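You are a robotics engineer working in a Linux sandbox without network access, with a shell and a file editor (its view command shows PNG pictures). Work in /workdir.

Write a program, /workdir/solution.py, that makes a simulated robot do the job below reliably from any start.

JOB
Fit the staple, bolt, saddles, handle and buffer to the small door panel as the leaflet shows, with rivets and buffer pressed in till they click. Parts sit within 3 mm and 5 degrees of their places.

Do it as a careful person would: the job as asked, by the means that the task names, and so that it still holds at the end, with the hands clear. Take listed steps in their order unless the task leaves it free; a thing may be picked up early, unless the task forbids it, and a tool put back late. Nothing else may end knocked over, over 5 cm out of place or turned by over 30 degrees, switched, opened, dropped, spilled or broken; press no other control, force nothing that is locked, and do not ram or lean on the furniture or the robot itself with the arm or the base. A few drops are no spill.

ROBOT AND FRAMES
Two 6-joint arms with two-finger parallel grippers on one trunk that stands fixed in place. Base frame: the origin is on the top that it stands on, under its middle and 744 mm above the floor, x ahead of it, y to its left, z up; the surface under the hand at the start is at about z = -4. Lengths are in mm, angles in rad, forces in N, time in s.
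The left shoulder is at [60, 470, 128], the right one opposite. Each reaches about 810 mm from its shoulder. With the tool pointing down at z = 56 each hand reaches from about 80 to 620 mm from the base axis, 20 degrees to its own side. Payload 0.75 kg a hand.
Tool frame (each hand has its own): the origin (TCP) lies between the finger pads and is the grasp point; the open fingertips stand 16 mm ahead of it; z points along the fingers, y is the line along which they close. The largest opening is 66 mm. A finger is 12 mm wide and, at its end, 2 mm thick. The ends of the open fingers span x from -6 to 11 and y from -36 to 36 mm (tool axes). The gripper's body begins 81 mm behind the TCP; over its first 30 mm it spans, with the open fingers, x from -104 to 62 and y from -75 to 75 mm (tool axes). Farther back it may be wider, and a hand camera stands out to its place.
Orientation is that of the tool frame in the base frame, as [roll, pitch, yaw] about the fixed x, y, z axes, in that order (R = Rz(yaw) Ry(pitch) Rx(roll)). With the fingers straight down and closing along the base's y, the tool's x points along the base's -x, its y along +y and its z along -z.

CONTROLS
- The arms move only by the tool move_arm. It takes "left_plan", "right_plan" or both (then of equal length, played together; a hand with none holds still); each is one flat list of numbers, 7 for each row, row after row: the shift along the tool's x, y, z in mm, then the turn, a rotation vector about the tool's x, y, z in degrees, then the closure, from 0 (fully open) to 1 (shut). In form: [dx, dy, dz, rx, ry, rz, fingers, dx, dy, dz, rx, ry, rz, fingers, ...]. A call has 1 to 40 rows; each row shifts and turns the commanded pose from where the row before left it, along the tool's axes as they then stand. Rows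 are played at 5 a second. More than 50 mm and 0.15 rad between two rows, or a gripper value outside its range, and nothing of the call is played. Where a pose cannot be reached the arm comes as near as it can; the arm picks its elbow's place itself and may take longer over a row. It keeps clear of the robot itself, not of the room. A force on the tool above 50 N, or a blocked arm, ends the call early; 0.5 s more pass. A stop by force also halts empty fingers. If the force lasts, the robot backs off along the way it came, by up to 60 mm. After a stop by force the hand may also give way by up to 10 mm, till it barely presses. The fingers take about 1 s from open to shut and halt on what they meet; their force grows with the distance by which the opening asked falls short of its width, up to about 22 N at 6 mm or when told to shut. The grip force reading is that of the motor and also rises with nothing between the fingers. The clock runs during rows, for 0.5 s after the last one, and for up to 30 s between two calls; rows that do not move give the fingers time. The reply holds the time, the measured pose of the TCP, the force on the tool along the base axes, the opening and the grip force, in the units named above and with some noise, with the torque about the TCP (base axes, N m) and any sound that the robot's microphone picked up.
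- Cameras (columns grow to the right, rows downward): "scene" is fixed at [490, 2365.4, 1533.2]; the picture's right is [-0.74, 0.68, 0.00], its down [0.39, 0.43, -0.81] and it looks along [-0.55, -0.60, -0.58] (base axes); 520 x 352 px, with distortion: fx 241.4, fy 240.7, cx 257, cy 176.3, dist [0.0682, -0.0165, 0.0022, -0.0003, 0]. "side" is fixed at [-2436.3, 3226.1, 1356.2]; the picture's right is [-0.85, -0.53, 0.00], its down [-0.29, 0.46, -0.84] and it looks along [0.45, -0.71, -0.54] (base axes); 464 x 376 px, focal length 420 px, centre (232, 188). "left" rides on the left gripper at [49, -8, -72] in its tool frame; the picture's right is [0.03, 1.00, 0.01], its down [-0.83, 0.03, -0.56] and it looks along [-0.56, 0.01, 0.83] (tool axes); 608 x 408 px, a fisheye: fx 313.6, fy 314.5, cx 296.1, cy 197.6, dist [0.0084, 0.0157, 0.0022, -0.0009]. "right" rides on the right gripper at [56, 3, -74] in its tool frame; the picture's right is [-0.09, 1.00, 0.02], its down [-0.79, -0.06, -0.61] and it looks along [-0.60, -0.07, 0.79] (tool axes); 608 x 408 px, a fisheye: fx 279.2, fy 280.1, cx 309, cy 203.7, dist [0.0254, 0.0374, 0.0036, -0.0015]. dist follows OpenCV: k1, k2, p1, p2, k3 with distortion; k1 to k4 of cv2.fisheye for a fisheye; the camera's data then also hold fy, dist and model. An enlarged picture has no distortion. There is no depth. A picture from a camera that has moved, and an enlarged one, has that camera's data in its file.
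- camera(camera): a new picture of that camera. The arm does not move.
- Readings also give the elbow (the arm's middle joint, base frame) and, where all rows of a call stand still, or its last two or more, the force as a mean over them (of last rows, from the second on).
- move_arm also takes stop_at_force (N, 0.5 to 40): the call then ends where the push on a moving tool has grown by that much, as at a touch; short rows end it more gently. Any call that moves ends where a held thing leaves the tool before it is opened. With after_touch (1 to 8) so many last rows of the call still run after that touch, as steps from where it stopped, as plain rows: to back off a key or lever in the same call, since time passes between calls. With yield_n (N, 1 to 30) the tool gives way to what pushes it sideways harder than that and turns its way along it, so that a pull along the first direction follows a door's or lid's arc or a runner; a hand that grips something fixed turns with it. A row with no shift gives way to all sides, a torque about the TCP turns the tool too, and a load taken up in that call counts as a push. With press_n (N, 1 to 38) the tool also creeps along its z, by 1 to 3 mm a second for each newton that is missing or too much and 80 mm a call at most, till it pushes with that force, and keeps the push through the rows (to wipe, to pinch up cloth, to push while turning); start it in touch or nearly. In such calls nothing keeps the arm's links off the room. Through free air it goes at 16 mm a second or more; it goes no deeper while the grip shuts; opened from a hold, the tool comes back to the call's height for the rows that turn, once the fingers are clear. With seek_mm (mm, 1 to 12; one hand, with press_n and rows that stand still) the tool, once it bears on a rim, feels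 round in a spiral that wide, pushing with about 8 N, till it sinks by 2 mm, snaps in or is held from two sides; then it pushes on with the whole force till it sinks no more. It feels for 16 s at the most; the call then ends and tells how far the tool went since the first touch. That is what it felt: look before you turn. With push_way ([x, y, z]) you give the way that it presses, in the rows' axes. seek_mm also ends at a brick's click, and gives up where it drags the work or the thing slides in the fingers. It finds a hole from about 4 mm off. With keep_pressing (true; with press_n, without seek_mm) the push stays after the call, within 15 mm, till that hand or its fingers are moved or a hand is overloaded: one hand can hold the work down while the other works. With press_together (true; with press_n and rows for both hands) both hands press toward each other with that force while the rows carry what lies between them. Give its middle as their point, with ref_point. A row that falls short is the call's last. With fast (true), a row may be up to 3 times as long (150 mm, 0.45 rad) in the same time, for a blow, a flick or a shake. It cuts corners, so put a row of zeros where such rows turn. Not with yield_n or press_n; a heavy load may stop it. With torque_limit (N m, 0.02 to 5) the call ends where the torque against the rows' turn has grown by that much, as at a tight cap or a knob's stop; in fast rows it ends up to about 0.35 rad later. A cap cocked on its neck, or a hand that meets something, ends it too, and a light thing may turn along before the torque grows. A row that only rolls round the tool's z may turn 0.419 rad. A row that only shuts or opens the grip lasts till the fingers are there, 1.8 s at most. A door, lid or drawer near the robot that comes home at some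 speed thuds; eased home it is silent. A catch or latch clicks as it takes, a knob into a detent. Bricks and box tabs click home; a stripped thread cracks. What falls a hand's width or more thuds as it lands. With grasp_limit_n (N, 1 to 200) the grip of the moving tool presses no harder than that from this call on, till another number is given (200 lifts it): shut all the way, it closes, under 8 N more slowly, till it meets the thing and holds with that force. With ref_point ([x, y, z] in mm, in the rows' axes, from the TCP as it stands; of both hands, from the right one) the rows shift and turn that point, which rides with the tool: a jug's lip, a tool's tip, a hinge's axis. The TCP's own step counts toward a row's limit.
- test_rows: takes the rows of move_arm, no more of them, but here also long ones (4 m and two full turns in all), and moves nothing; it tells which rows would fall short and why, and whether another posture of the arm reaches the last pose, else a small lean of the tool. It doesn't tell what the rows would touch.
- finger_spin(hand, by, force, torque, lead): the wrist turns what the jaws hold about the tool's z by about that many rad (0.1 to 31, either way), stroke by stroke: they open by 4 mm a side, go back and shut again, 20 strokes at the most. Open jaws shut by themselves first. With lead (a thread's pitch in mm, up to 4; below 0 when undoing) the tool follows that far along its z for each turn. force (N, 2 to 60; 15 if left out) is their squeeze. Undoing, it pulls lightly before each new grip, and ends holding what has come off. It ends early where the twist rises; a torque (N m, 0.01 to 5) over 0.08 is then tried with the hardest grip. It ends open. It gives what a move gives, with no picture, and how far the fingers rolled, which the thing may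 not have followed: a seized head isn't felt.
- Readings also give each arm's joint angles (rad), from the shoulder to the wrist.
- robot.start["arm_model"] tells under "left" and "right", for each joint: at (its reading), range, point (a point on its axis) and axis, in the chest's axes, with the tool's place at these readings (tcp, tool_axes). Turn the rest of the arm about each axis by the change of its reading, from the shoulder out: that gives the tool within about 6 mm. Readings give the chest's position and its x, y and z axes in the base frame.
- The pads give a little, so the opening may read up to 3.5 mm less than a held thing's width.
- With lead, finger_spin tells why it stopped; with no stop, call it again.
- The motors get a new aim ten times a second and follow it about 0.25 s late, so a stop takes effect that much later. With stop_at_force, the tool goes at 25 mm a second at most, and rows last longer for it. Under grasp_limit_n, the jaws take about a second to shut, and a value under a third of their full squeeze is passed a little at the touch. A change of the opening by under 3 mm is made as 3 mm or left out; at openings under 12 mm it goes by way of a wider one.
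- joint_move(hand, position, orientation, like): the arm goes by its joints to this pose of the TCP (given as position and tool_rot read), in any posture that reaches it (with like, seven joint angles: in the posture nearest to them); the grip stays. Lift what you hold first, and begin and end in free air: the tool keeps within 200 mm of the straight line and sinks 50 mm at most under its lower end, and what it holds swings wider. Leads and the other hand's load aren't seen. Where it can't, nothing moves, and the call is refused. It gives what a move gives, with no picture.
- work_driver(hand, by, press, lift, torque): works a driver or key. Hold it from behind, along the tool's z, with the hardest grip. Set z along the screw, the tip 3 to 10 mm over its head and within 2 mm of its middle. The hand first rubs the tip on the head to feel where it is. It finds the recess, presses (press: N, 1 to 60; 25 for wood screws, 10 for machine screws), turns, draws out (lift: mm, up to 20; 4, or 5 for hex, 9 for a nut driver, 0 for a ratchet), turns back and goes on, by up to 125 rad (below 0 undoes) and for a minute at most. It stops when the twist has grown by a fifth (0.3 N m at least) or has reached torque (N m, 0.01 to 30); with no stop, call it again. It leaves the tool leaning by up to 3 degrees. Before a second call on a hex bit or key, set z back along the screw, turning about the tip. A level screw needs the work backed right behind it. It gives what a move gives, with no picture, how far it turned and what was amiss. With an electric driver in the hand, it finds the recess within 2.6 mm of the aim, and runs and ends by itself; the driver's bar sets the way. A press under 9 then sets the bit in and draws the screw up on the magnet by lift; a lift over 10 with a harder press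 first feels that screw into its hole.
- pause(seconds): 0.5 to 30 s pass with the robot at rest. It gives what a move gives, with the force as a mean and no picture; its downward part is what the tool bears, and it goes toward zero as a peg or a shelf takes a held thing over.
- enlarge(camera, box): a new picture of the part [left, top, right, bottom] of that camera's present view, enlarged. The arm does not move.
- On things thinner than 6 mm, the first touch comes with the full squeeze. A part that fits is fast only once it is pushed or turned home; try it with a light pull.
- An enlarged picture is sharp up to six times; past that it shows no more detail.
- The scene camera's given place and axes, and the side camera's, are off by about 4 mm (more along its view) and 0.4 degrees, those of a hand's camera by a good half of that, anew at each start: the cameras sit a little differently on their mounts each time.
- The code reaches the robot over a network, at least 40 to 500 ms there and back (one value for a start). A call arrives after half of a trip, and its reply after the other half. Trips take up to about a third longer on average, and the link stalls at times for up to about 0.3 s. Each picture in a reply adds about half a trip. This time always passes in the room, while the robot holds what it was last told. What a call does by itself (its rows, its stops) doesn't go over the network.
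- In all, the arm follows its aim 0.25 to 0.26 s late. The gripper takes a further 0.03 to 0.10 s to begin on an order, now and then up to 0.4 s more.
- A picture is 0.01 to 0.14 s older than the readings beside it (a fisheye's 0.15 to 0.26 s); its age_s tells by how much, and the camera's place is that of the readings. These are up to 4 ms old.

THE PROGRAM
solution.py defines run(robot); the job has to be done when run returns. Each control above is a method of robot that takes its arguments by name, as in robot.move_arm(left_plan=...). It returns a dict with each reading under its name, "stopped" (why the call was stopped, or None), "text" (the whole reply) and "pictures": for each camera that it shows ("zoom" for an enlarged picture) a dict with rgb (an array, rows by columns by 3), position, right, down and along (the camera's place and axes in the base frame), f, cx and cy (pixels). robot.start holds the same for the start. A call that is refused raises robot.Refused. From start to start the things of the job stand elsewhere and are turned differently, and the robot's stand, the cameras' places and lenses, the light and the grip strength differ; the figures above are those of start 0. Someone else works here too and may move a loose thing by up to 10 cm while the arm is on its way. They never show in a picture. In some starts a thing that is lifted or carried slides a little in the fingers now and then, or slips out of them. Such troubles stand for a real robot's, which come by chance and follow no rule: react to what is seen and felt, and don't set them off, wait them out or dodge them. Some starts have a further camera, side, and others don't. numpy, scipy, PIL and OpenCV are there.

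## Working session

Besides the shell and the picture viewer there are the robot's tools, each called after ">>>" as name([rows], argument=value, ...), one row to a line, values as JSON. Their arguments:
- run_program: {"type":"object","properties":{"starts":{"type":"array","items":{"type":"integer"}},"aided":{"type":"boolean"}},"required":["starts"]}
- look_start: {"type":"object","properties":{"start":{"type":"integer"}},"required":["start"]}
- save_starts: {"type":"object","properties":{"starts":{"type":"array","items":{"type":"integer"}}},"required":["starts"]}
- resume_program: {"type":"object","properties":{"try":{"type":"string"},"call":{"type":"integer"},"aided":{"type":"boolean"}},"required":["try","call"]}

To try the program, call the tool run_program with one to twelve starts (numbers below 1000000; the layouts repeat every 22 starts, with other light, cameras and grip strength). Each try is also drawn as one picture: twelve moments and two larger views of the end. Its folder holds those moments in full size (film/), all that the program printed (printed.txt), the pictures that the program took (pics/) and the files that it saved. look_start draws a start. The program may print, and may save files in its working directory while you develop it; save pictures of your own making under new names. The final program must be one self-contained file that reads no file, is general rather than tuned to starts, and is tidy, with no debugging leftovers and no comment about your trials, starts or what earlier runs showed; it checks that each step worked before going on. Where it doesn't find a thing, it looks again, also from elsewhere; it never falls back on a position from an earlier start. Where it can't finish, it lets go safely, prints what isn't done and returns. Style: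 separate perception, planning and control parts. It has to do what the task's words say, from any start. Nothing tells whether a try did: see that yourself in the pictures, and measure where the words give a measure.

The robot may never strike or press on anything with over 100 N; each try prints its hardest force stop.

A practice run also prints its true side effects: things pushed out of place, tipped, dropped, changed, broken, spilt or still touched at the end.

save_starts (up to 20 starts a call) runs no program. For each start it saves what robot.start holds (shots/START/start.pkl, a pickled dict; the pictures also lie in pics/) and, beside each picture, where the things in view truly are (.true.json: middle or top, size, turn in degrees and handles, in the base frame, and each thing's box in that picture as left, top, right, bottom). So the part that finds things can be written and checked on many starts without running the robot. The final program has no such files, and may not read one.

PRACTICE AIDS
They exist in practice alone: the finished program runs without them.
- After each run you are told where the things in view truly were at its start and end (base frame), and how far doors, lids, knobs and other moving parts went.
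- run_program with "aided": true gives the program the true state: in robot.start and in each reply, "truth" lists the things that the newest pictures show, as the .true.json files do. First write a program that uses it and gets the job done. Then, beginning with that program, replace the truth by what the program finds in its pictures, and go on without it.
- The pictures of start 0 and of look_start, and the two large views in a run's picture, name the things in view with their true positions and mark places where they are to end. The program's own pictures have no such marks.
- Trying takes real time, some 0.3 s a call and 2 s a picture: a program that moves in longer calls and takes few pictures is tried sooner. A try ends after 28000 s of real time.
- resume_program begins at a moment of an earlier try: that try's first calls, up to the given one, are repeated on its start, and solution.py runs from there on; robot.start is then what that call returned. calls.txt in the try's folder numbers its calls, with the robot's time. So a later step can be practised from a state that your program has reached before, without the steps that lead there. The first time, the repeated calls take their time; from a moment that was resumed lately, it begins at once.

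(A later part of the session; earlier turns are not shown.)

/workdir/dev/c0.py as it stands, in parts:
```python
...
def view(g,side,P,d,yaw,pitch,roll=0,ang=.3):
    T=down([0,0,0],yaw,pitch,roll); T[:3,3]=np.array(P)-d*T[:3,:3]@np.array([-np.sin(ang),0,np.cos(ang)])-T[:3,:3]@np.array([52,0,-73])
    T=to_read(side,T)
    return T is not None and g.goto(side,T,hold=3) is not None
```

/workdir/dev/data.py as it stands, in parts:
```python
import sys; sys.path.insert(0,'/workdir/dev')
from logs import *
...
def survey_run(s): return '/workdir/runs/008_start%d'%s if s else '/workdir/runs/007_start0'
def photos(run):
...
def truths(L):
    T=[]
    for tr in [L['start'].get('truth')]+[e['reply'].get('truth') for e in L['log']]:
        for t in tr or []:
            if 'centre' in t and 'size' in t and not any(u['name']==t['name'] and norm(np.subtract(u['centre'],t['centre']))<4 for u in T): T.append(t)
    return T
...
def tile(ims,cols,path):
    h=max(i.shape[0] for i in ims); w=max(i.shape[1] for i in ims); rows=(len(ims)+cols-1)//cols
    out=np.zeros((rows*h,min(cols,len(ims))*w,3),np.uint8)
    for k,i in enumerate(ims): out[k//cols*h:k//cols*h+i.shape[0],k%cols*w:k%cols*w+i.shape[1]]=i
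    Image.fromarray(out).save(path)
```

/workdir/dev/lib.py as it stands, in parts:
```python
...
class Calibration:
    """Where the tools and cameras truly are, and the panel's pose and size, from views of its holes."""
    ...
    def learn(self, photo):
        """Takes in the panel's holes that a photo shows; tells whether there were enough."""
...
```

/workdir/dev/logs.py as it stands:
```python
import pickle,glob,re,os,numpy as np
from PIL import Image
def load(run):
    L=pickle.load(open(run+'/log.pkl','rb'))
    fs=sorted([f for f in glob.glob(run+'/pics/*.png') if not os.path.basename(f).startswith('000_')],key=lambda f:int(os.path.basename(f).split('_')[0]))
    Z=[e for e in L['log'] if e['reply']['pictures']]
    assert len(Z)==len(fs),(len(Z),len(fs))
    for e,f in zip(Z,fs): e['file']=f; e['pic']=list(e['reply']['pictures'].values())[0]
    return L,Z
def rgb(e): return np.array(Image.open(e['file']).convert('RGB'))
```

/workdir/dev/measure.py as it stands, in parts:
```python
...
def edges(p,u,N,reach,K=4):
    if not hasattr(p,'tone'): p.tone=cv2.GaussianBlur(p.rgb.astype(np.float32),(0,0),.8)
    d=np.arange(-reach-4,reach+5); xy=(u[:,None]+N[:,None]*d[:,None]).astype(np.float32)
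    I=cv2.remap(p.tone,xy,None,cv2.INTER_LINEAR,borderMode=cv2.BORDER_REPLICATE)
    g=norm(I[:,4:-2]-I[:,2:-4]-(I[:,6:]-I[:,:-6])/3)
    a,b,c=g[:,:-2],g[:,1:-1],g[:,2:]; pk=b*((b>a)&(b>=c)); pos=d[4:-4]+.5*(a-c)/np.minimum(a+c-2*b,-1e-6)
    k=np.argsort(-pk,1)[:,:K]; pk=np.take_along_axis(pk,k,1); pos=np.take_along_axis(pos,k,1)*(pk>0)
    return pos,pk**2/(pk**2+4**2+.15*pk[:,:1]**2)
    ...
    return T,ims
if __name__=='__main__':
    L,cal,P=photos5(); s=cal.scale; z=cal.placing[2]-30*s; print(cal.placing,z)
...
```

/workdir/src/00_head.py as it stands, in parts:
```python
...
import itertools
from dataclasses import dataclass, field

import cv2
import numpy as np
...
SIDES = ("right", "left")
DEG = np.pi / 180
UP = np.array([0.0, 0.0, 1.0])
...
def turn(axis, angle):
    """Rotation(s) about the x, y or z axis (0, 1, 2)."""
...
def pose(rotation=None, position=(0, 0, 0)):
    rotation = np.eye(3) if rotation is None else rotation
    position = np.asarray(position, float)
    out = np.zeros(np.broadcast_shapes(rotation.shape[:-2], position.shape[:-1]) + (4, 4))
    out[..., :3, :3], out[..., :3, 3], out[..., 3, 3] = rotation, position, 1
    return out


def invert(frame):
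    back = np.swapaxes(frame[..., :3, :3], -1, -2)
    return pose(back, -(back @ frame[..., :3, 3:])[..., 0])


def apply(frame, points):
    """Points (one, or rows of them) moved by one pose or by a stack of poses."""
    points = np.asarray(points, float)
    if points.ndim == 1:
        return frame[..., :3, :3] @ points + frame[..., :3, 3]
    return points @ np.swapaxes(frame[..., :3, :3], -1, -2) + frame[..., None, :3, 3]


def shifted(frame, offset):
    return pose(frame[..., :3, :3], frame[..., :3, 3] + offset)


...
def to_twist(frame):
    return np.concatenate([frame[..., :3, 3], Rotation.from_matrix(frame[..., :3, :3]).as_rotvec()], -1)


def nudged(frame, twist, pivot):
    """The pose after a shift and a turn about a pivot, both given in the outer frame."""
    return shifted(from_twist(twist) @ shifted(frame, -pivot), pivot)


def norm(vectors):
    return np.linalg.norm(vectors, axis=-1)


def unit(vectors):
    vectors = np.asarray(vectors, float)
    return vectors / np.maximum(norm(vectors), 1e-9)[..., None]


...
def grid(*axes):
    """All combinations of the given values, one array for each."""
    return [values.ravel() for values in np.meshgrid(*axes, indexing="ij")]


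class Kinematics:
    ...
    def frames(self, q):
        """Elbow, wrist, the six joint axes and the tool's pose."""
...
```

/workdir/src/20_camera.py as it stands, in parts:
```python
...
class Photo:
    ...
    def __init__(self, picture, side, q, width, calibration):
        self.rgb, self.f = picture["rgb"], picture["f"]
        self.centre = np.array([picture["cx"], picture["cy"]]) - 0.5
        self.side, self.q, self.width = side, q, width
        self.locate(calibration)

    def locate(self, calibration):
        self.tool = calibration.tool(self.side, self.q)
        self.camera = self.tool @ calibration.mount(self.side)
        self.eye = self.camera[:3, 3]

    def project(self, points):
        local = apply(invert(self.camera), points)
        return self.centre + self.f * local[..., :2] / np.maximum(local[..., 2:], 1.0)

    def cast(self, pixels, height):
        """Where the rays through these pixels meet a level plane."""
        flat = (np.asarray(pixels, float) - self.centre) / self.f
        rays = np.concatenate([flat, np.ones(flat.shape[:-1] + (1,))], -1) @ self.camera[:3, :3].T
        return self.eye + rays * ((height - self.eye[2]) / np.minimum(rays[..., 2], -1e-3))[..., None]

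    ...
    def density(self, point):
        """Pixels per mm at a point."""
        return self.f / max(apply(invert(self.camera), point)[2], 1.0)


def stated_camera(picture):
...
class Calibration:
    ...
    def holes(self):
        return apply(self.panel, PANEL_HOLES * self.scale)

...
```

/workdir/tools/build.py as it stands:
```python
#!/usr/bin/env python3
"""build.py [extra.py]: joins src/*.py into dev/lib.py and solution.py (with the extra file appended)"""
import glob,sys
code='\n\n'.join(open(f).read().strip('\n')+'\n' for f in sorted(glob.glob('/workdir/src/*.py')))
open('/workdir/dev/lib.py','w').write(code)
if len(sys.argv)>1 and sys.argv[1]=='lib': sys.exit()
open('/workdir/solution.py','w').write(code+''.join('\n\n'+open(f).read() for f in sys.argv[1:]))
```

View /tmp/a.png

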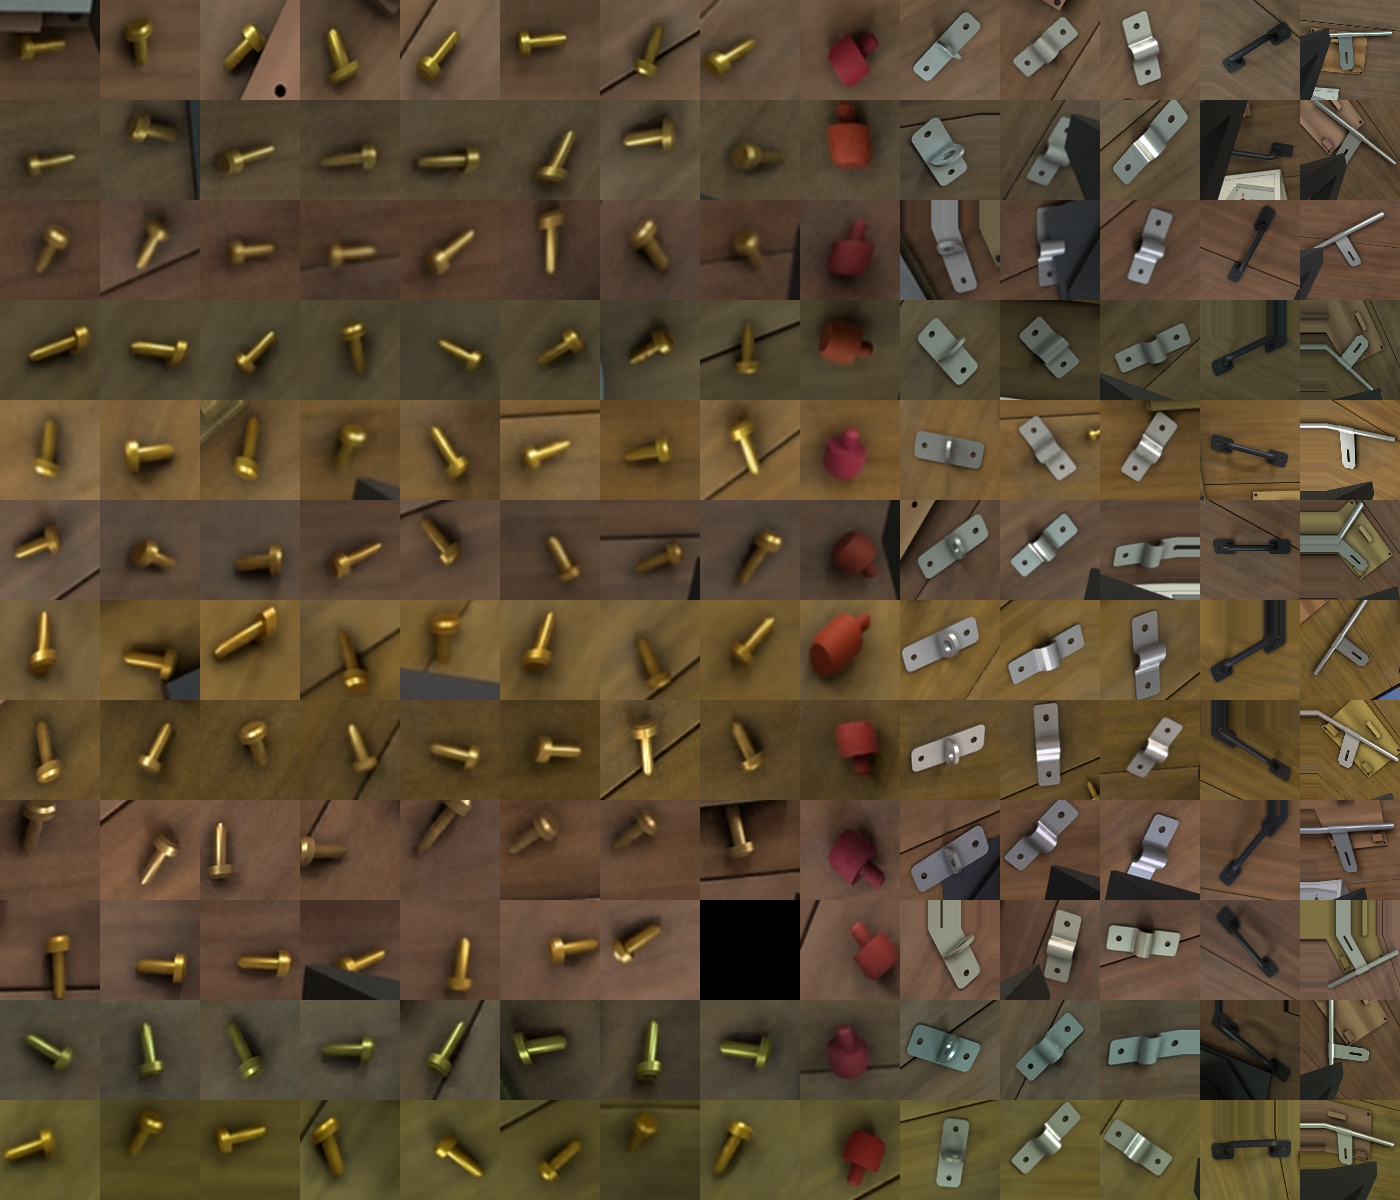

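```bash
cd /workdir && python3 - <<'E'
import re
s=open('src/00_head.py').read()
s=s.replace("from dataclasses import dataclass, field\n","from dataclasses import dataclass, field\nfrom functools import cached_property\n")
open('src/00_head.py','w').write(s)
E
cat > src/10_shapes.py <<'E'
# ======================================================================================
# The things of the job, at size factor 1, and the hand. Shapes are lists of convex pieces.
# ======================================================================================

def ring(radius, z=0.0):
    angle = np.arange(24) * 15 * DEG
    return np.column_stack([radius * np.cos(angle), radius * np.sin(angle), np.full(24, z)])


def lathe(*profile):
    return np.vstack([ring(radius, z) for radius, z in profile])


def rounded(x0, x1, y0, y1, z, corner):
    centres = [(x1 - corner, y1 - corner), (x0 + corner, y1 - corner),
               (x0 + corner, y0 + corner), (x1 - corner, y0 + corner)]
    return np.vstack([ring(corner, z)[np.arange(6 * k, 6 * k + 7, 2) % 24] + [x, y, 0]
                      for k, (x, y) in enumerate(centres)])


def block(xs, ys, zs):
    return np.column_stack(grid(xs, ys, zs)).astype(float)


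def chain(sections):
    return [np.vstack(pair) for pair in zip(sections, sections[1:])]


def mirrored(pieces):
    return pieces + [piece * [-1, 1, 1] for piece in pieces]


# Panel frame: on its top face, in the middle of the left saddle, x along the bolt.
PANEL_HOLES = np.array([[36, -52, 0], [84, -52, 0], [0, 23, 0], [0, -23, 0], [111, 23, 0], [111, -23, 0],
                        [-83, 19, 0], [-83, -89, 0], [107, -105, 0]], float)
PANEL_MIDDLE = np.array([6.0, -35.0, 0.0])
PANEL_TOP = 30.0

# Tool frame: the middle of the fingertips' edge, and the sections of a shut finger.
FINGERTIP = np.array([3.3, 0.0, 16.5])
FINGER = [block((-1.7, 8.3), (0, 1.5), 16.5), block((-23.5, 19.5), (5, 23.5), -35),
          block((-30, 28.5), (6, 25), -50), block((-28, 25), (6, 25), -60)]


@dataclass
class Grip:
    """One way to hold a part: the tool's pose in the part's frame."""
    tool: np.ndarray
    width: float
    opening: float
    cost: float


def grips(point, depth, headings, leans, width, openings, cost=0.0):
    """Grips with a point of the part between the fingers, at some depth behind their tips."""
    return [(np.array(point), depth, turn(2, heading * DEG) @ turn(1, np.pi - lean * DEG), width, opening,
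             cost + 4 / opening + (1 / 3 if lean < 0 else 0))
            for heading in headings for lean in leans for opening in openings]


class Kind:
    """A kind of part at the size that it has here.

    Its outline is made by solids, by sheets (thin plates of which only the nearer face shows)
    and by the rims of holes. Sheets and rims are given by their top loop.
    """
    PLATE = 2.0

    def __init__(self, name, colour, scale, holds, solids, sheets=(), rims=(), turns=2, lean=0.0):
        self.name, self.colour, self.scale, self.turns = name, colour, scale, turns
        self.solids, self.sheets, self.rims = ([scale * piece for piece in group] for group in (solids, sheets, rims))
        self.pieces = [np.vstack([top, top - self.PLATE * scale * UP]) for top in self.sheets] + self.solids
        self.points = np.vstack(self.pieces)
        self.middle = (self.points.min(0) + self.points.max(0)) / 2
        self.radius = norm(self.points - self.middle).max()
        self.foot = self.points[:, 2].min() * UP
        self.is_pin = lean > 0
        self.lying = turn(1, lean * DEG)
        self.grips = [Grip(pose(rotation, scale * point - rotation @ (FINGERTIP - depth * UP)),
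                           scale * width, scale * width + opening, cost)
                      for point, depth, rotation, width, opening, cost in holds]

    def resting(self, rotation, spot):
        """Pose(s) of the part with these rotations, its middle over a spot on a level surface."""
        lowest = (self.points @ rotation[..., 2, :, None]).min((-1, -2))
        return pose(rotation, spot - rotation @ self.middle * [1, 1, 0] - lowest[..., None] * UP)


def catalogue(scale):
    """The kinds of parts by name. A pin's origin is under its head, the bolt's on its axis."""
    leans = np.arange(-40, 41, 10)
    quarter, half = np.linspace(0, np.pi / 2, 5), np.linspace(0, np.pi, 13)
    along_x = turn(1, np.pi / 2).T

    eye = np.vstack([block((-1.5, 1.5), (-11, 11), 2)]
                    + [block((-1.5, 1.5), 11 * np.cos(a), 15 + 11 * np.sin(a)) for a in half])
    staple = Kind("staple", "steel", scale,
                  grips((0, 0, 15), 8, (90, 270), leans, 3, (16,)) + grips((0, 0, 14), 6, (0, 180), leans, 22, (12,), 1.5),
                  [eye], [rounded(-33, 33, -12, 12, 2, 5)], mirrored([ring(2.8, 2) + [24, 0, 0]]))

    arch = [[(7.7, 0), (9.2, 2)], [(5.7, 3), (7.7, 4)]] + [[(r * np.cos(a), 6.1 + r * np.sin(a)) for r in (5.7, 7.7)]
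                                                           for a in quarter]
    saddle = Kind("saddle", "steel", scale, grips((0, 0, 5.5), 2.3, (90, 270), (-20, -10, 0, 10, 20), 15.4, (12,)),
                  mirrored(chain([np.vstack([block(x, (-11, 11), z) for x, z in cut]) for cut in arch])),
                  mirrored([np.maximum(rounded(0, 33, -11, 11, 2, 3), [8.5, -11, 0])]),
                  mirrored([ring(2.8, 2) + [23, 0, 0]]))

    tube = ([ring(4.4, 2) + [37, 0, 0]] + [(ring(4.4) + [11, 0, 0]) @ turn(1, a) + [26, 0, 20] for a in quarter]
            + [ring(4.4) @ along_x + [0, 0, 31]])
    foot = np.vstack([rounded(29, 64, -11, 11, z, 5) for z in (0, 2)])
    handle = Kind("handle", "black", scale, grips((0, 0, 31), 9, (0, 180), leans, 8.8, (16,)),
                  mirrored([foot, lathe((7, 2), (4.4, 6)) + [37, 0, 0]] + chain(tube)),
                  rims=mirrored([ring(2.8, 2) + [54, 0, 0]]))

    hasp = np.vstack([block((-15, 15), (-5, -71), 0.8), block((-10, 10), -81, 0.8)])
    bolt = Kind("bolt", "steel", scale, grips((0, -16, -0.2), 3.5, (90, 270), leans, 30, (14, 8)),
                [lathe((4.4, -94.7), (5, -94.1), (5, 104.7), (4.4, 105.3)) @ along_x,
                 lathe((6.2, -16), (6.2, 16)) @ along_x, block((-10, 10), (-81, -79), (-6.3, -1.2))],
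                [hasp], [rounded(-2.75, 2.75, -66.8, -38.3, 0.8, 2.75)], turns=1)

    rivet = Kind("rivet", "brass", scale,
                 grips((0, 0, 1.75), 3.3, (0,), (40, 45, 50, 55), 11, (12, 7)),
                 [lathe((5.5, 0), (5.5, 3.5), (4.2, 4.8)), lathe((2.5, 0), (2.5, -15), (1.1, -17))],
                 turns=36, lean=78.6)
    buffer = Kind("buffer", "red", scale,
                  grips((0, 0, 6), 5, (0,), (50, 55), 18, (12, 7)),
                  [lathe((9, 0), (9, 10), (7, 13)), lathe((3.5, 0), (3.5, -7.45), (2.2, -9))],
                  turns=36, lean=90)
    return {kind.name: kind for kind in (staple, saddle, handle, bolt, rivet, buffer)}
E
cat > src/30_recognition.py <<'E'
# ======================================================================================
# Perception: finding parts by colour and fitting their outlines to edges
# ======================================================================================

@dataclass
class Sighting:
    """A part as one or more photos show it. Support is the share of its outline that lies on edges."""
    kind: Kind
    pose: np.ndarray
    support: float
    shown: float

    @property
    def middle(self):
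        return apply(self.pose, self.kind.middle)


def outline(photo, kind, frame, count):
    """Points on the visible outline of a part, their pixels and normals, and the share that is in view."""
    below = apply(invert(frame), photo.eye)[2] < 0
    loops = [loop - below * kind.PLATE * kind.scale * UP for loop in kind.sheets + kind.rims]
    shapes = kind.solids + loops
    corners = apply(frame, np.vstack(shapes))
    pixels = np.clip(photo.project(corners), -9000, 9000).astype(np.float32)
    firsts = np.cumsum([0] + [len(shape) for shape in shapes])
    hulls = [cv2.convexHull(pixels[a:b], returnPoints=False)[:, 0] + a for a, b in zip(firsts, firsts[1:])]
    body = np.zeros(photo.rgb.shape[:2], np.uint8)
    for hull in hulls[:len(kind.pieces)]:
        cv2.fillConvexPoly(body, np.round(16 * pixels[hull]).astype(np.int32), 1, shift=4)
    tails, heads = np.concatenate(hulls), np.concatenate([np.append(hull[1:], hull[0]) for hull in hulls])
    strokes = pixels[heads] - pixels[tails]
    run = np.append(0, np.cumsum(norm(strokes) + 1e-6))
    share, stroke = np.modf(np.interp((np.arange(3 * count) + 0.5) * run[-1] / (3 * count), run, range(len(run))))
    stroke = stroke.astype(int)
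    points = corners[tails[stroke]] + share[:, None] * (corners[heads] - corners[tails])[stroke]
    normals, pixels = unit(strokes[stroke, ::-1] * [1, -1]), photo.project(points)
    free = (photo.sample(body, pixels + 1.7 * normals) == 0) | (tails[stroke] >= firsts[len(kind.pieces)])
    inside = photo.inside(pixels, 5)
    seen = np.nonzero(free & inside & (photo.sample(photo.hidden, pixels) == 0))[0]
    shown = inside.mean() * len(seen) / max((free & inside).sum(), 1)
    seen = seen[np.linspace(0, len(seen) - 1, min(count, len(seen))).astype(int)]
    return points[seen], pixels[seen], normals[seen], shown


def edges_across(photo, pixels, normals, reach):
    """Offsets and strengths (0 to 1) of the clearest edges on short lines across an outline."""
    steps = np.arange(-reach - 4, reach + 5)
    lines = (pixels[:, None] + normals[:, None] * steps[:, None]).astype(np.float32)
    along = (normals[:, None, ::-1] * [1, -1]).astype(np.float32)
    tones = sum(cv2.remap(photo.tone, lines + k * along, None, cv2.INTER_LINEAR, borderMode=cv2.BORDER_REPLICATE)
                for k in (-2, 0, 2)) / 3
    jump = norm(tones[:, 4:-2] - tones[:, 2:-4] - (tones[:, 6:] - tones[:, :-6]) / 3)
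    before, here, after = jump[:, :-2], jump[:, 1:-1], jump[:, 2:]
    peaks = here * ((here > before) & (here >= after))
    offsets = steps[4:-4] + (peaks > 0) * 0.5 * (before - after) / np.minimum(before + after - 2 * here, -1e-6)
    best = np.argsort(-peaks, 1)[:, :4]
    peaks, offsets = np.take_along_axis(peaks, best, 1), np.take_along_axis(offsets, best, 1)
    return offsets, peaks ** 2 / (peaks ** 2 + (4 * photo.grain) ** 2 + 0.1 * peaks[:, :1] ** 2)


def refine(photos, kind, guess, spread, slack=1.5, expected=None, pivot=None, axes=np.eye(3)):
    """Draws a part's pose onto the edges in the photos, from up to about twice the slack (mm) away.

    The spread tells how far it may shift along, and turn about, the axes through the pivot.
    """
    expected = guess if expected is None else expected
    pivot = apply(expected, kind.middle) if pivot is None else pivot
    stiffness = np.kron(np.eye(2), axes.T) / np.array(spread)[:, None]
    frame = guess
    for tolerance in np.geomspace(slack, 0.1, 12):
        strayed = stiffness @ to_twist(shifted(frame, -pivot) @ invert(shifted(expected, -pivot)))
        rows, gaps, support, shown = [stiffness], [-strayed], [], []
        for photo in photos:
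            points, pixels, normals, share = outline(photo, kind, frame, 160)
            if len(points) < 12:
                continue
            width = np.clip(tolerance * photo.density(pivot), 0.9, 20)
            offsets, strengths = edges_across(photo, pixels, normals, int(3 * width) + 2)
            weights = strengths * np.exp(-0.5 * (offsets / width) ** 2)
            total = weights.sum(1)
            trust = np.sqrt(total / (total + 0.2) * 60 * share / len(points)) / width
            pull = np.column_stack([photo.f * normals, ((photo.centre - pixels) * normals).sum(1)])
            pull = pull @ photo.camera[:3, :3].T / ((points - photo.eye) @ photo.camera[:3, 2])[:, None]
            rows.append(trust[:, None] * np.hstack([pull, np.cross(points - pivot, pull)]))
            gaps.append(trust * (weights * offsets).sum(1) / (total + 1e-9))
            support.append(weights.max(1).mean())
            shown.append(share)
        if not shown:
            return Sighting(kind, guess, 0.0, 0.0)
        frame = nudged(frame, np.linalg.lstsq(np.vstack(rows), np.concatenate(gaps), rcond=None)[0], pivot)
    return Sighting(kind, frame, np.average(support, weights=shown), max(shown))


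def best_guesses(photo, kind, frames, shifts, step, count):
    """Of all the poses, each with all the shifts, those whose outline runs along most edges."""
    shrink = max(1, round(step * photo.density(frames[0, :3, 3]) / 2))
    streaks = photo.streaks(shrink)
    moves = (shifts @ photo.camera[:3, :3]).astype(np.float32)

    def score(points, bins, moves):
        local = points[:, None] + moves
        scaled = local[..., :2] * (np.float32(photo.f / shrink) / np.maximum(local[..., 2:], 1))
        cells = np.clip(scaled + np.float32((photo.centre + 0.5) / shrink), 0, streaks.shape[1] - 1).astype(int)
        return streaks[bins[:, None], cells[..., 1], cells[..., 0]].mean(0)

    guesses = []
    for frame in frames:
        points, _, normals, shown = outline(photo, kind, frame, 72)
        if len(points) < 24:
            continue
        points = apply(invert(photo.camera), points).astype(np.float32)
        bins = np.round(np.arctan2(normals[:, 1], normals[:, 0]) * 8 / np.pi).astype(int) % 8
        likely = np.argsort(-score(points[::4], bins[::4], moves))[:40]
        scores = score(points, bins, moves[likely]) * min(1, 0.4 + shown)
        guesses.append((scores.max(), shifted(frame, shifts[likely[scores.argmax()]])))
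    return sorted(guesses, key=lambda guess: -guess[0])[:count]


def guess_lying(photo, kind, spot, reach, count=4):
    """Likely poses of a part that lies within reach of a spot on a level surface."""
    step = np.clip(kind.radius / 25, 1.0, 3.0)
    around = np.pi if kind.turns == 2 else 2 * np.pi
    rotations = turn(2, np.arange(0, around, 2.2 * step / kind.radius)) @ kind.lying
    span = np.arange(-reach, reach + step, 1.2 * step)
    shifts = block(span, span, 0)
    return best_guesses(photo, kind, kind.resting(rotations, spot), shifts[norm(shifts) <= reach], step, count)


def lying_spread(kind):
    """How far a lying part may be off a guess; the long bolt may rest aslant on something."""
    return (20, 20, 8, 0.2, 0.1, 0.3) if kind.name == "bolt" else (20, 20, 0.5, 0.02, 0.02, 0.5)


def tint(rgb, table):
    """For each material, how clearly (above 0) colours differ from the table's in its way."""
    red, green, blue = np.moveaxis(np.log((rgb + 8) / (table + 8)), -1, 0)
    return {"steel": np.minimum(blue - red - 0.13, blue - 0.25),
            "black": np.minimum(blue - red - 0.13, -red - 0.4),
            "red": red - green - 0.25,
            "brass": np.minimum((red + green) / 2 - blue + np.maximum(green - 0.15, 0), green - red + 0.35) - 0.05}


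def has_its_colour(photo, sighting, table):
    body = (photo.cover(sighting.kind.pieces, sighting.pose) > 0) & (photo.hidden == 0)
    return body.any() and np.mean(tint(photo.tone[body], table)[sighting.kind.colour] > 0) > 0.45


def coloured_spots(photo, table, density):
    """Pixels in the middle of part-sized patches of each material's colour."""
    tints, spots = tint(photo.tone, table), []
    for colour in ("steel", "black", "red"):
        mask = ((tints[colour] > 0) & (photo.hidden == 0)).astype(np.uint8)
        mask = cv2.morphologyEx(mask, cv2.MORPH_CLOSE, disc(1.5 * density))
        wide = cv2.distanceTransform(mask, cv2.DIST_L2, 3) > 22 * density
        mask &= cv2.distanceTransform((~wide).astype(np.uint8), cv2.DIST_L2, 3) > 33 * density
        mask = cv2.morphologyEx(mask, cv2.MORPH_OPEN, disc(2.2 * density))
        _, _, stats, centres = cv2.connectedComponentsWithStats(cv2.morphologyEx(mask, cv2.MORPH_CLOSE, disc(4 * density)))
        spots += [(colour, centre) for centre, area in zip(centres[1:], stats[1:, 4])
                  if area > (80 if colour == "red" else 250) * density ** 2]
    ground = cv2.medianBlur(photo.rgb, 2 * int(15 * density) + 1).astype(np.float32)
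    shine = np.clip(np.minimum(tints["brass"], tint(photo.tone, ground)["brass"]), 0, 0.3) * (photo.hidden == 0)
    shine = cv2.GaussianBlur(shine, (0, 0), 3 * density) - cv2.GaussianBlur(shine, (0, 0), 9 * density)
    rows, columns = np.nonzero((shine > 0.012) & (shine == cv2.dilate(shine, disc(9 * density))))
    return spots + [("brass", np.array([columns[k], rows[k]], float)) for k in np.argsort(-shine[rows, columns])]
E
python3 - <<'E'
s=open('/workdir/src/20_camera.py').read()
s=s.replace('''        self.side, self.q, self.width = side, q, width
        self.locate(calibration)
''','''        self.side, self.q, self.width = side, q, width
        self._streaks = {}
        self.locate(calibration)
''')
s=s.replace('''        return self.f / max(apply(invert(self.camera), point)[2], 1.0)

''','''        return self.f / max((point - self.eye) @ self.camera[:3, 2], 1.0)

    def sample(self, image, pixels):
        cells = np.clip(np.round(pixels), 0, np.array(image.shape[1::-1]) - 1).astype(int)
        return image[cells[..., 1], cells[..., 0]]

    def cover(self, pieces, frame):
        """Mask of the pixels that a shape covers."""
        mask = np.zeros(self.rgb.shape[:2], np.uint8)
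        for piece in pieces:
            pixels = np.clip(self.project(apply(frame, piece)), -9000, 9000)
            cv2.fillConvexPoly(mask, cv2.convexHull(np.round(pixels).astype(np.int32)), 1)
        return mask

    @cached_property
    def hidden(self):
        """Mask of the hand's own fingers."""
        fingers = [(piece + [0, self.width / 2, 0]) * [1, sign, 1] for piece in chain(FINGER) for sign in (-1, 1)]
        return cv2.dilate(self.cover(fingers, self.tool), disc(3 + self.f / 130))

    @cached_property
    def tone(self):
        return cv2.GaussianBlur(self.rgb.astype(np.float32), (0, 0), 0.8)

    @cached_property
    def grain(self):
        """Strength of the edges that the camera's noise alone makes."""
        tone = (self.tone[:-4:8] + self.tone[2:-2:8] + self.tone[4::8]) / 3
        return 0.1 + np.median(norm(tone[:, 4:-2] - tone[:, 2:-4] - (tone[:, 6:] - tone[:, :-6]) / 3))

    def streaks(self, shrink):
        """For eight directions, how clear an edge across it passes near each pixel of a shrunk picture."""
        if shrink not in self._streaks:
            small = cv2.resize(self.tone, None, fx=1 / shrink, fy=1 / shrink, interpolation=cv2.INTER_AREA)
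            small = np.log(small + 20)
            small = 2.5 * small - 1.5 * small.mean(2, keepdims=True)
            slope = (cv2.Sobel(small, -1, 1, 0) + 1j * cv2.Sobel(small, -1, 0, 1)) / 8
            doubled = (slope ** 2).sum(2)
            clear, heading = abs(doubled) / (abs(doubled) + 0.06 ** 2), np.angle(doubled)
            maps = np.array([cv2.dilate(clear * np.exp(3 * np.cos(heading - k * np.pi / 4) - 3), np.ones((3, 3)))
                             for k in range(8)])
            maps[:, [0, -1]] = maps[:, :, [0, -1]] = 0.2
            self._streaks[shrink] = maps
        return self._streaks[shrink]


def disc(radius):
    return cv2.getStructuringElement(cv2.MORPH_ELLIPSE, (2 * int(radius) + 1,) * 2)

''')
s=s.replace("        local = apply(invert(self.camera), points)\n","        local = (points - self.eye) @ self.camera[:3, :3]\n")
open('/workdir/src/20_camera.py','w').write(s)
E
python3 tools/build.py lib
cat > dev/t_seed.py <<'E'
import sys,time; sys.path.insert(0,'/workdir/dev')
from data import *
NAME={'wide-footed staple':'staple','heavy hasp bolt':'bolt','bolt saddle':'saddle','pull handle':'handle','brass rivet':'rivet','rubber buffer':'buffer'}
def table_colour(P,cal):
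    z=cal.placing[2]-30*cal.scale; pts=block(np.arange(60,460,10),np.arange(-340,340,10),z); c=[]
    l=apply(invert(cal.panel),pts)/cal.scale; pts=pts[(abs(l[:,0])>190)|(l[:,1]<-175)]
    for p in P:
        u=p.project(pts); u=u[p.inside(u)&(p.sample(p.hidden,u)==0)]; c.append(p.sample(p.tone,u))
    return np.median(np.vstack(c),0)
if __name__=='__main__':
  for k in map(int,sys.argv[1:]):
    L,cal,P=photos(survey_run(k)); T=[t for t in truths(L) if t['name'] in NAME]; K=catalogue(cal.scale); z=cal.placing[2]-30*cal.scale
    tc={s:table_colour([p for p in P if p.side==s and p.tag in('find','cal')],cal) for s in SIDES}
    res=[[] for t in T]; false=[]; t0=time.time()
    for p in P:
        if p.tag!='survey': continue
        den=p.density(p.cast([304,304],z)); got=set()
        for col,u in coloured_spots(p,tc[p.side],den):
            c=p.cast(u,z+5); l=apply(invert(cal.panel),c)/cal.scale
            if not(-10<c[0]<620 and abs(c[1])<560): continue
            if col!='brass' and abs(l[0])<160 and -140<l[1]<70: continue
            for kind in K.values():
                if kind.colour!=col: continue
                g=guess_lying(p,kind,c-5*UP,6+.4*kind.radius)
                if not g: continue
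                m=apply(g[0][1],kind.middle); hit=[i for i,t in enumerate(T) if NAME[t['name']]==kind.name and norm(m-t['centre'])<4+.12*kind.radius]
                if hit: res[hit[0]].append(int(100*g[0][0])); got.add(hit[0])
                elif g[0][0]>.5 and not any(K[NAME[t['name']]].colour==col and norm(m-t['centre'])<K[NAME[t['name']]].radius for t in T): false.append((int(100*g[0][0]),kind.name[:3],int(m[0]),int(m[1])))
        for i,t in enumerate(T):
            u=p.project(np.array(t['centre'])+ring(K[NAME[t['name']]].radius*.6))
            if i not in got and p.inside(u).all() and not p.sample(p.hidden,u).any(): res[i].append(0)
    print(k,'%.0fs'%(time.time()-t0),' '.join('%s%s'%(NAME[t['name']][:3],str(r).replace(' ','')) for t,r in zip(T,res))); print('   false',len(false),sorted(false)[::-1][:7])
E
export OMP_NUM_THREADS=1 OPENBLAS_NUM_THREADS=1; (python3 dev/t_seed.py 0 1 2 3 4 5 > /tmp/o1 2>&1 &  python3 dev/t_seed.py 6 7 8 9 10 11 > /tmp/o2 2>&1; wait); cat /tmp/o1 /tmp/o2
```

```text
0 8s sta[95,88,89] bol[62,92] sad[89,74] sad[88,80,71,83] han[78,90] riv[86,85,90,92] riv[90,0,88,93] riv[87,87,90,90,90,90] riv[86,86,89,87,87,91,89] riv[90,89,62,64,87] riv[86] riv[87,89,87] buf[86,87] riv[0,0,0,0]
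   false 146 [(89, 'riv', 395, 200), (86, 'riv', 393, 199), (83, 'riv', 590, 143), (80, 'riv', 396, -385), (80, 'riv', 391, -381), (79, 'riv', 393, -383), (77, 'riv', 392, -382)]
1 10s sta[79,91,94,93] bol[81,71,87] sad[84,75] sad[85,69,86,59,84] han[70,69,89] riv[82,84,79] riv[0,0,0] riv[86,88] riv[82,82] riv[83,86,86] riv[87,88,83,0,83] riv[84,86,88,0,82] riv[0,0,0] buf[0,89]
   false 171 [(89, 'buf', 616, 145), (82, 'riv', 573, 163), (82, 'riv', 564, 188), (79, 'riv', 422, 286), (78, 'riv', 549, -92), (77, 'riv', 409, 383), (76, 'riv', 419, -449)]
2 7s sta[86,92] bol[52,88,97,66] sad[59,57] sad[86,83,58] han[56,92] riv[86,87] riv[84,77,87] riv[65,87,85,86,83] riv[86,89] riv[85,86,84] riv[89,91,86,87,87] riv[84,90,88,83,83,84] riv[83,83,82] buf[83,86,87,86]
   false 157 [(85, 'buf', 568, 137), (77, 'riv', 440, 430), (77, 'riv', 74, -146), (75, 'riv', 200, -179), (75, 'riv', 142, -365), (74, 'riv', 536, 296), (74, 'riv', 413, 237)]
3 10s sta[92,91,88,91] bol[95,89,89,80] sad[59,85,85] sad[88,89,85,89,56] han[94,62,90] riv[91,93,91,90,89,91] riv[89,89,84,87,88,90,90] riv[90,92,89,86,90] riv[86,87,85,85] riv[85,84,82,80] riv[86,91,89] riv[0,0] riv[86,87] buf[89,85]
   false 233 [(88, 'buf', 569, 123), (85, 'riv', 544, 151), (85, 'riv', 532, 15), (81, 'riv', 534, 176), (78, 'riv', 513, -22), (77, 'riv', 565, 110), (77, 'riv', 550, -97)]
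4 9s sta[86,92] bol[90,94] sad[65,82,81] han[87] riv[57,83,88,72,78] riv[89,88,87,86] riv[87,89,85,86,64,89] riv[84,84,87] riv[83,86] riv[87,83,84] riv[85] riv[88,88,89] buf[86,87,89] sad[79]
   false 169 [(81, 'bol', 139, -354), (77, 'riv', 448, 389), (75, 'riv', 247, -124), (75, 'riv', 74, 297), (74, 'riv', 455, 289), (74, 'riv', 454, 289), (74, 'riv', 447, 388)]
5 8s sta[90,87,73,93] bol[89,92,87,86] sad[86,82] sad[87,54,86,89] han[92,83] riv[0,0,90] riv[0,0,0] riv[0] riv[0,0] riv[0,0] riv[0] riv[0] riv[0,0,0] buf[0,0]
   false 163 [(90, 'riv', 611, 128), (86, 'riv', 603, 153), (83, 'riv', 80, -102), (80, 'riv', 80, -107), (78, 'riv', 448, 345), (76, 'bol', 591, -164), (75, 'riv', 596, -158)]
6 12s sta[91,90,87,91] bol[87,85] sad[86,80] sad[88,91,50] han[88,91] riv[88,87,84,92,91] riv[86,87,89] riv[86,82,86,0] riv[85,87,83,85] riv[85,82,81,77] riv[0,0,0,88] riv[87,73] riv[84,84,87] buf[89,89,88,91]
   false 181 [(80, 'riv', 87, -151), (76, 'riv', 393, 253), (74, 'riv', 24, -254), (73, 'riv', 26, -256), (72, 'riv', 389, 254), (72, 'buf', 497, 112), (72, 'bol', 131, 406)]
7 14s sta[85,95,94,95] bol[91,87,92,88] sad[91] sad[90,86,90,91] han[86,92,91] riv[84,85,84,86,84] riv[91,89,90] riv[81,83,83,81] riv[91,91,91,93] riv[61,86,82] riv[91,91,87] riv[88,83] riv[91] buf[86,88]
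   false 418 [(82, 'riv', 541, -370), (82, 'riv', 422, 245), (81, 'riv', 536, -365), (81, 'riv', 426, 245), (79, 'riv', 164, -293), (78, 'riv', 425, 245), (78, 'riv', 422, 246)]
8 9s sta[88] bol[79,65,89,93,79] sad[0,0] sad[50,81,66,90] han[90] riv[0,0,0] riv[0] riv[0,0,0] riv[0,0,0] riv[0,0,0,0] riv[0] riv[0,0] buf[0] riv[0]
   false 134 [(88, 'riv', 394, -363), (87, 'riv', 393, -363), (85, 'riv', 395, -364), (84, 'riv', 395, -362), (84, 'riv', 395, -363), (82, 'riv', 481, -277), (80, 'riv', 481, -276)]
9 8s sta[91] bol[91,82,87] sad[] sad[82] han[92] riv[0] riv[0] riv[0,0] riv[] riv[0] riv[0,0] riv[] buf[0,0] riv[0,0]
   false 163 [(85, 'buf', 551, 47), (81, 'riv', 549, -122), (77, 'riv', 499, -37), (76, 'riv', 511, 4), (75, 'riv', 234, -499), (75, 'riv', 233, -498), (74, 'riv', 501, -149)]
10 9s sta[92,92] bol[90,92,57,93] sad[89,78,84] sad[85,88,85] han[87,90,88] riv[84,82,83] riv[66,86] riv[38,90,90,82] riv[89] riv[90,89,89] riv[88,87,91,93] riv[73,67,90,91] riv[85,85,89,89] buf[88,87]
   false 205 [(84, 'riv', 608, 187), (84, 'buf', 557, 191), (81, 'riv', 420, 424), (79, 'riv', 371, 299), (79, 'bol', 528, -577), (78, 'riv', 513, 244), (78, 'riv', 510, -46)]
11 11s sta[75,76,89,88] bol[90,84,91,93,83] sad[0,0,86] sad[0,0] han[92,91] riv[0,43,0] riv[0,0] riv[0] riv[0,0,0] riv[0,0] riv[0,0] riv[0] riv[0,0,0,0] buf[0,0]
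   false 161 [(79, 'riv', 424, -183), (77, 'riv', 430, -286), (77, 'riv', 341, -429), (74, 'riv', 466, 356), (74, 'riv', 338, -428), (73, 'riv', 468, 357), (73, 'riv', 431, -286)]
```

```bash
cd /workdir && cat > /tmp/v.py <<'E'
import sys; sys.path.insert(0,'/workdir/dev')
from t_seed import *
ims=[]
for k,j in ((5,4),(8,4),(9,4),(11,4),(1,1),(0,5)):
    L,cal,P=photos(survey_run(k)); T=[t for t in truths(L) if t['name'] in NAME]; z=cal.placing[2]-30*cal.scale
    tc=table_colour([p for p in P if p.side=='right' and p.tag in('find','cal')],cal)
    p=[p for p in P if p.tag=='survey'][j]; im=p.rgb.copy(); print(k,tc,z,T[0]['foot_top_z'],cal.errors['right']/cal.ARM_SPREAD)
    for t in T: cv2.drawMarker(im,tuple(p.project(np.array(t['centre'])).astype(int)),(0,255,0),markerSize=8)
    for col,u in coloured_spots(p,tc,p.density(p.cast([304,304],z))): cv2.circle(im,tuple(u.astype(int)),12,dict(steel=(255,255,255),black=(0,0,255),red=(255,0,0),brass=(255,255,0))[col])
    ims.append(cv2.resize(im,(500,500),interpolation=cv2.INTER_AREA))
tile(ims,3,'/tmp/a.png')
E
python3 /tmp/v.py
```

```text
5 [102.23  82.36  66.11] -4.296978684972043 [-2.0, 22.0] [-3.29 -0.02  0.55  2.33 -0.51  0.02  0.52 -0.95  0.2   1.03 -0.1   1.27  0.68 -0.8  -0.44  0.34  0.12 -0.03 -0.18]
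8 [121.64  91.65  71.82] -0.8587731410356056 [-1.0, 26.0] [-2.2  -1.08 -0.1   0.32  1.83 -0.4   1.32 -0.51  0.16 -0.73  1.93 -0.29 -0.19  1.28  0.51  0.89  0.41 -1.2  -0.46]
9 [105.9   81.36  63.87] -3.4208553539121525 [-4.0, 22.0] [-0.47 -0.3  -0.36  0.98 -0.87 -1.4  -0.17 -0.26 -0.01  0.23  0.43 -0.21  0.27 -0.02 -0.58 -0.56 -0.48  0.5  -0.31]
11 [111.61 101.4   56.5 ] -5.6333195143285195 [-6.0, 19.0] [-1.23 -0.19  0.22  0.48  0.83 -0.67 -0.11 -0.95  0.18 -0.12 -0.09 -0.14 -0.19  0.25  1.02 -0.1  -0.03  0.14  0.03]
1 [97.4  83.82 64.91] -4.048865497305922 [-5.0, 20.0] [ 3.2  -0.85 -0.75 -1.64 -0.86 -0.97 -1.28  0.28 -0.3  -0.74  1.08 -0.16 -0.67 -0.07  0.72 -0.35 -0.27 -0.   -0.05]
0 [111.9   91.56  71.82] -4.989502552540639 [-4.0, 21.0] [ 0.91  0.45 -0.52 -1.08  0.6  -0.01  0.08  0.63 -0.03 -0.52  0.15 -0.48 -0.8  -0.99 -1.1   0.36  0.26 -0.54 -0.15]
```

View /tmp/a.png

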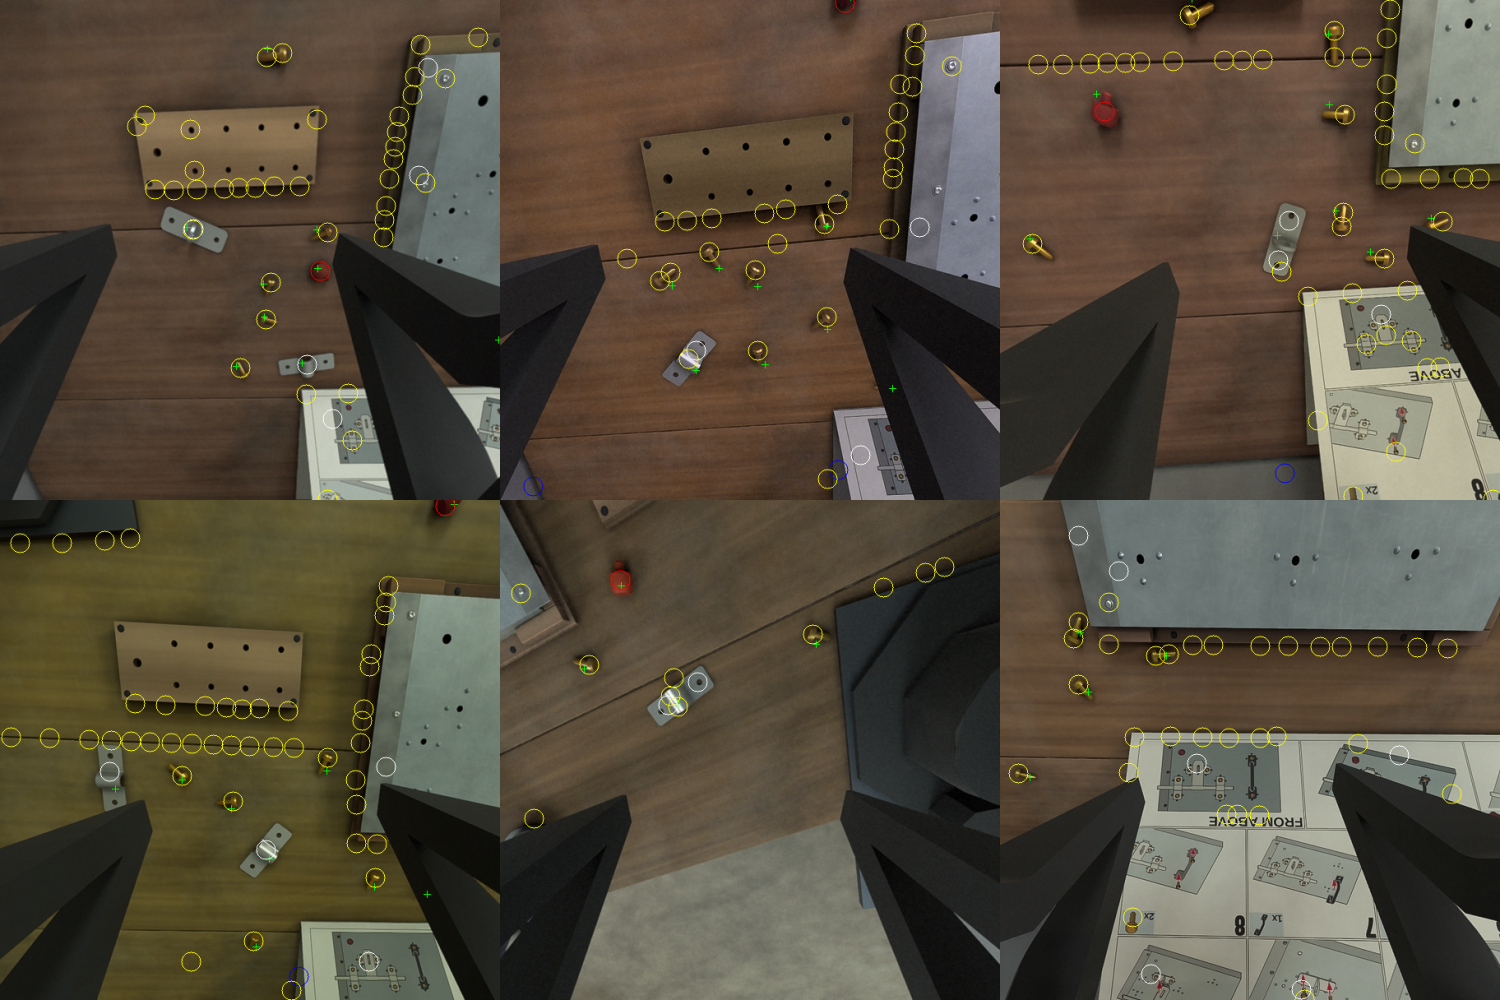

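```bash
cd /workdir && cat > dev/t_cal.py <<'E'
import sys; sys.path.insert(0,'/workdir/dev')
from t_seed import *
SP={'a':[.025,.01,.01,.05,.05,.05,3,3,3,.008,.008,2.5,2.5,4,.004,.004,.003,.002,.002],
    'b':[.025,.02,.02,.05,.05,.05,.3,.3,.3,.0005,.0005,2.5,2.5,4,.004,.004,.003,.01,.01]}
Calibration.ARM_SPREAD=np.array(SP[sys.argv[1]])
for k in range(12):
    L,cal0,P=photos(survey_run(k)); T=truths(L); cal=Calibration(L['start'])
    for p in P:
        if p.tag in('find','cal'): p.locate(cal); cal.learn(p)
    r=np.concatenate([(p.project(cal.holes[h])-u).ravel()/p.density(cal.holes[0]) for p,h,u in cal.sightings])
    t=[t for t in T if t['name']=='small door panel'][0]
    print(k,'rms %.3f'%r.std(),apply(cal.panel,np.array([1.5,-35,-12])*cal.scale)-t['centre'],'%.1f %.3f'%(cal.placing[3]/DEG-t['yaw'],cal.scale*313/t['size'][0]),np.round(cal.errors['right']*np.where(cal.ARM_SPREAD<.1,1000,1)).astype(int))
E
export OMP_NUM_THREADS=1 OPENBLAS_NUM_THREADS=1; (python3 dev/t_cal.py a > /tmp/o1 2>&1 &  python3 dev/t_cal.py b > /tmp/o2 2>&1; wait); cat /tmp/o1 /tmp/o2
```

```text
0 rms 0.094 [-1.13 -2.69 -2.77] -0.8 1.002 [  9   5  -5 -54  30  -1   0   2   0  -4   1  -1  -2  -4  -4   1   1  -1   0]
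1 rms 0.159 [ 3.03  0.78 -0.42] 0.6 0.999 [ 38  -8  -8 -82 -43 -49  -1   1  -1  -6   9   0  -2   0   3  -1  -1   0   0]
2 rms 0.092 [ 0.35 -0.27 -1.59] 0.5 1.004 [  0  -6   0  10 -10 -85   0  -1   0   0   6   1  -1   2  -3   4   1   1   0]
3 rms 0.118 [ 0.55  1.26 -2.33] 0.3 0.999 [ 17  -6   4 -37 -26  11   0   2   0  -4   3  -2  -1   1   1   0   0   0  -1]
4 rms 0.103 [ 0.97 -0.99 -2.77] -0.4 1.000 [-10  -9   3  12   2  60   0   0   0   0   6  -3  -3   0   1   0   1   0   0]
5 rms 0.329 [ 3.6   3.63 -4.34] 0.2 1.001 [-36   0   6 117 -26   1   0  -3   1   8  -1   3   2  -3  -2   1   0   0   0]
6 rms 0.130 [-4.82  1.93 -2.46] 0.2 1.001 [-23  -4  -2  80  25  43   0  -3   0   4   2  -2  -2  -1   1   3   1   0   0]
7 rms 0.116 [ 0.73  2.59 -3.39] 0.3 0.999 [-16   1  -4  72 -12 -37   0  -3   0   3   4   0   1  -2   3  -1  -1  -1   0]
8 rms 0.247 [-3.37 -5.05 -1.92] -1.1 0.998 [-28 -11  -1  16  92 -20   1  -2   0  -6  15  -1   0   5   2   4   1  -2  -1]
9 rms 0.141 [ 5.89  4.23 -1.86] 1.1 1.003 [ -4  -3  -4  49 -43 -70   0  -1   0   2   3  -1   1   0  -2  -2  -1   1  -1]
10 rms 0.193 [ 1.75 -0.53 -1.43] -0.3 1.000 [ -4 -12   2 -16  19  15   1   2   1  -4   9   1   1   2   1   3   1   2  -1]
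11 rms 0.131 [-5.95 -2.18 -1.32] -0.5 0.998 [-12  -2   2  24  42 -34   0  -3   1  -1  -1   0   0   1   4   0   0   0   0]
0 rms 0.142 [-1.75 -2.26 -3.43] -0.8 1.001 [ 12  14  -3 -54  29   2   0   1   0   0   0  -1  -2  -3  -4   1   1  -3  -5]
1 rms 0.208 [ 2.4   1.99 -0.45] 0.6 1.000 [ 42   5  -9 -80 -45 -45   0   0   0   0   2   0  -1   0   4  -1  -1  -1  -2]
2 rms 0.117 [ 1.02 -0.13 -0.95] 0.5 1.006 [ -1  -8  -2  12 -10 -86   0   0   0   0   2   1  -1   2  -2   5   1   2   3]
3 rms 0.111 [-0.72  1.42 -3.02] 0.3 0.999 [ 21   4  10 -36 -26  14   0   0   0   0   0  -2  -1   1   1   0   0  -1 -10]
4 rms 0.157 [ 0.81 -0.5  -2.48] -0.6 1.000 [-10  -6   0  13   2  63   0   0   0   0   2  -3  -3   0   1   1   1   0   1]
5 rms 0.366 [ 5.77  3.63 -3.47] -0.0 1.001 [-42 -13   9 117 -24  -1   0   0   0   1   1   3   2  -3  -2   2   1   2  -2]
6 rms 0.154 [-3.6   1.66 -1.03] 0.2 1.002 [-27 -14  -5  80  26  38   0  -1   0   0   1  -2  -2  -1   2   4   2   3   7]
7 rms 0.170 [ 2.39  2.65 -1.95] 0.2 1.001 [-20  -7  -5  73 -11 -40   0  -1   0   0   2   0   1  -3   4   0   0   2   3]
8 rms 0.320 [-3.21 -5.28 -0.66] -1.3 1.000 [-32  -5   7  18  93 -18   0  -1   0   0   7  -1   0   4   3   5   2  -1  -9]
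9 rms 0.134 [ 6.42  4.53 -1.32] 1.1 1.004 [ -5  -6  -1  50 -43 -71   0   0   0   0   1  -1   1   0  -2  -2  -1   2  -4]
10 rms 0.204 [-0.24 -0.89 -2.13] -0.4 1.002 [ -1   0   6 -14  20  20   0   0   0   0   3   1   2   1   2   4   1   0 -11]
11 rms 0.156 [-4.75 -2.6   0.05] -0.5 1.000 [-16 -10   3  23  43 -38   0  -1   0   0   0   0   0   0   4   0   0   3   3]
```

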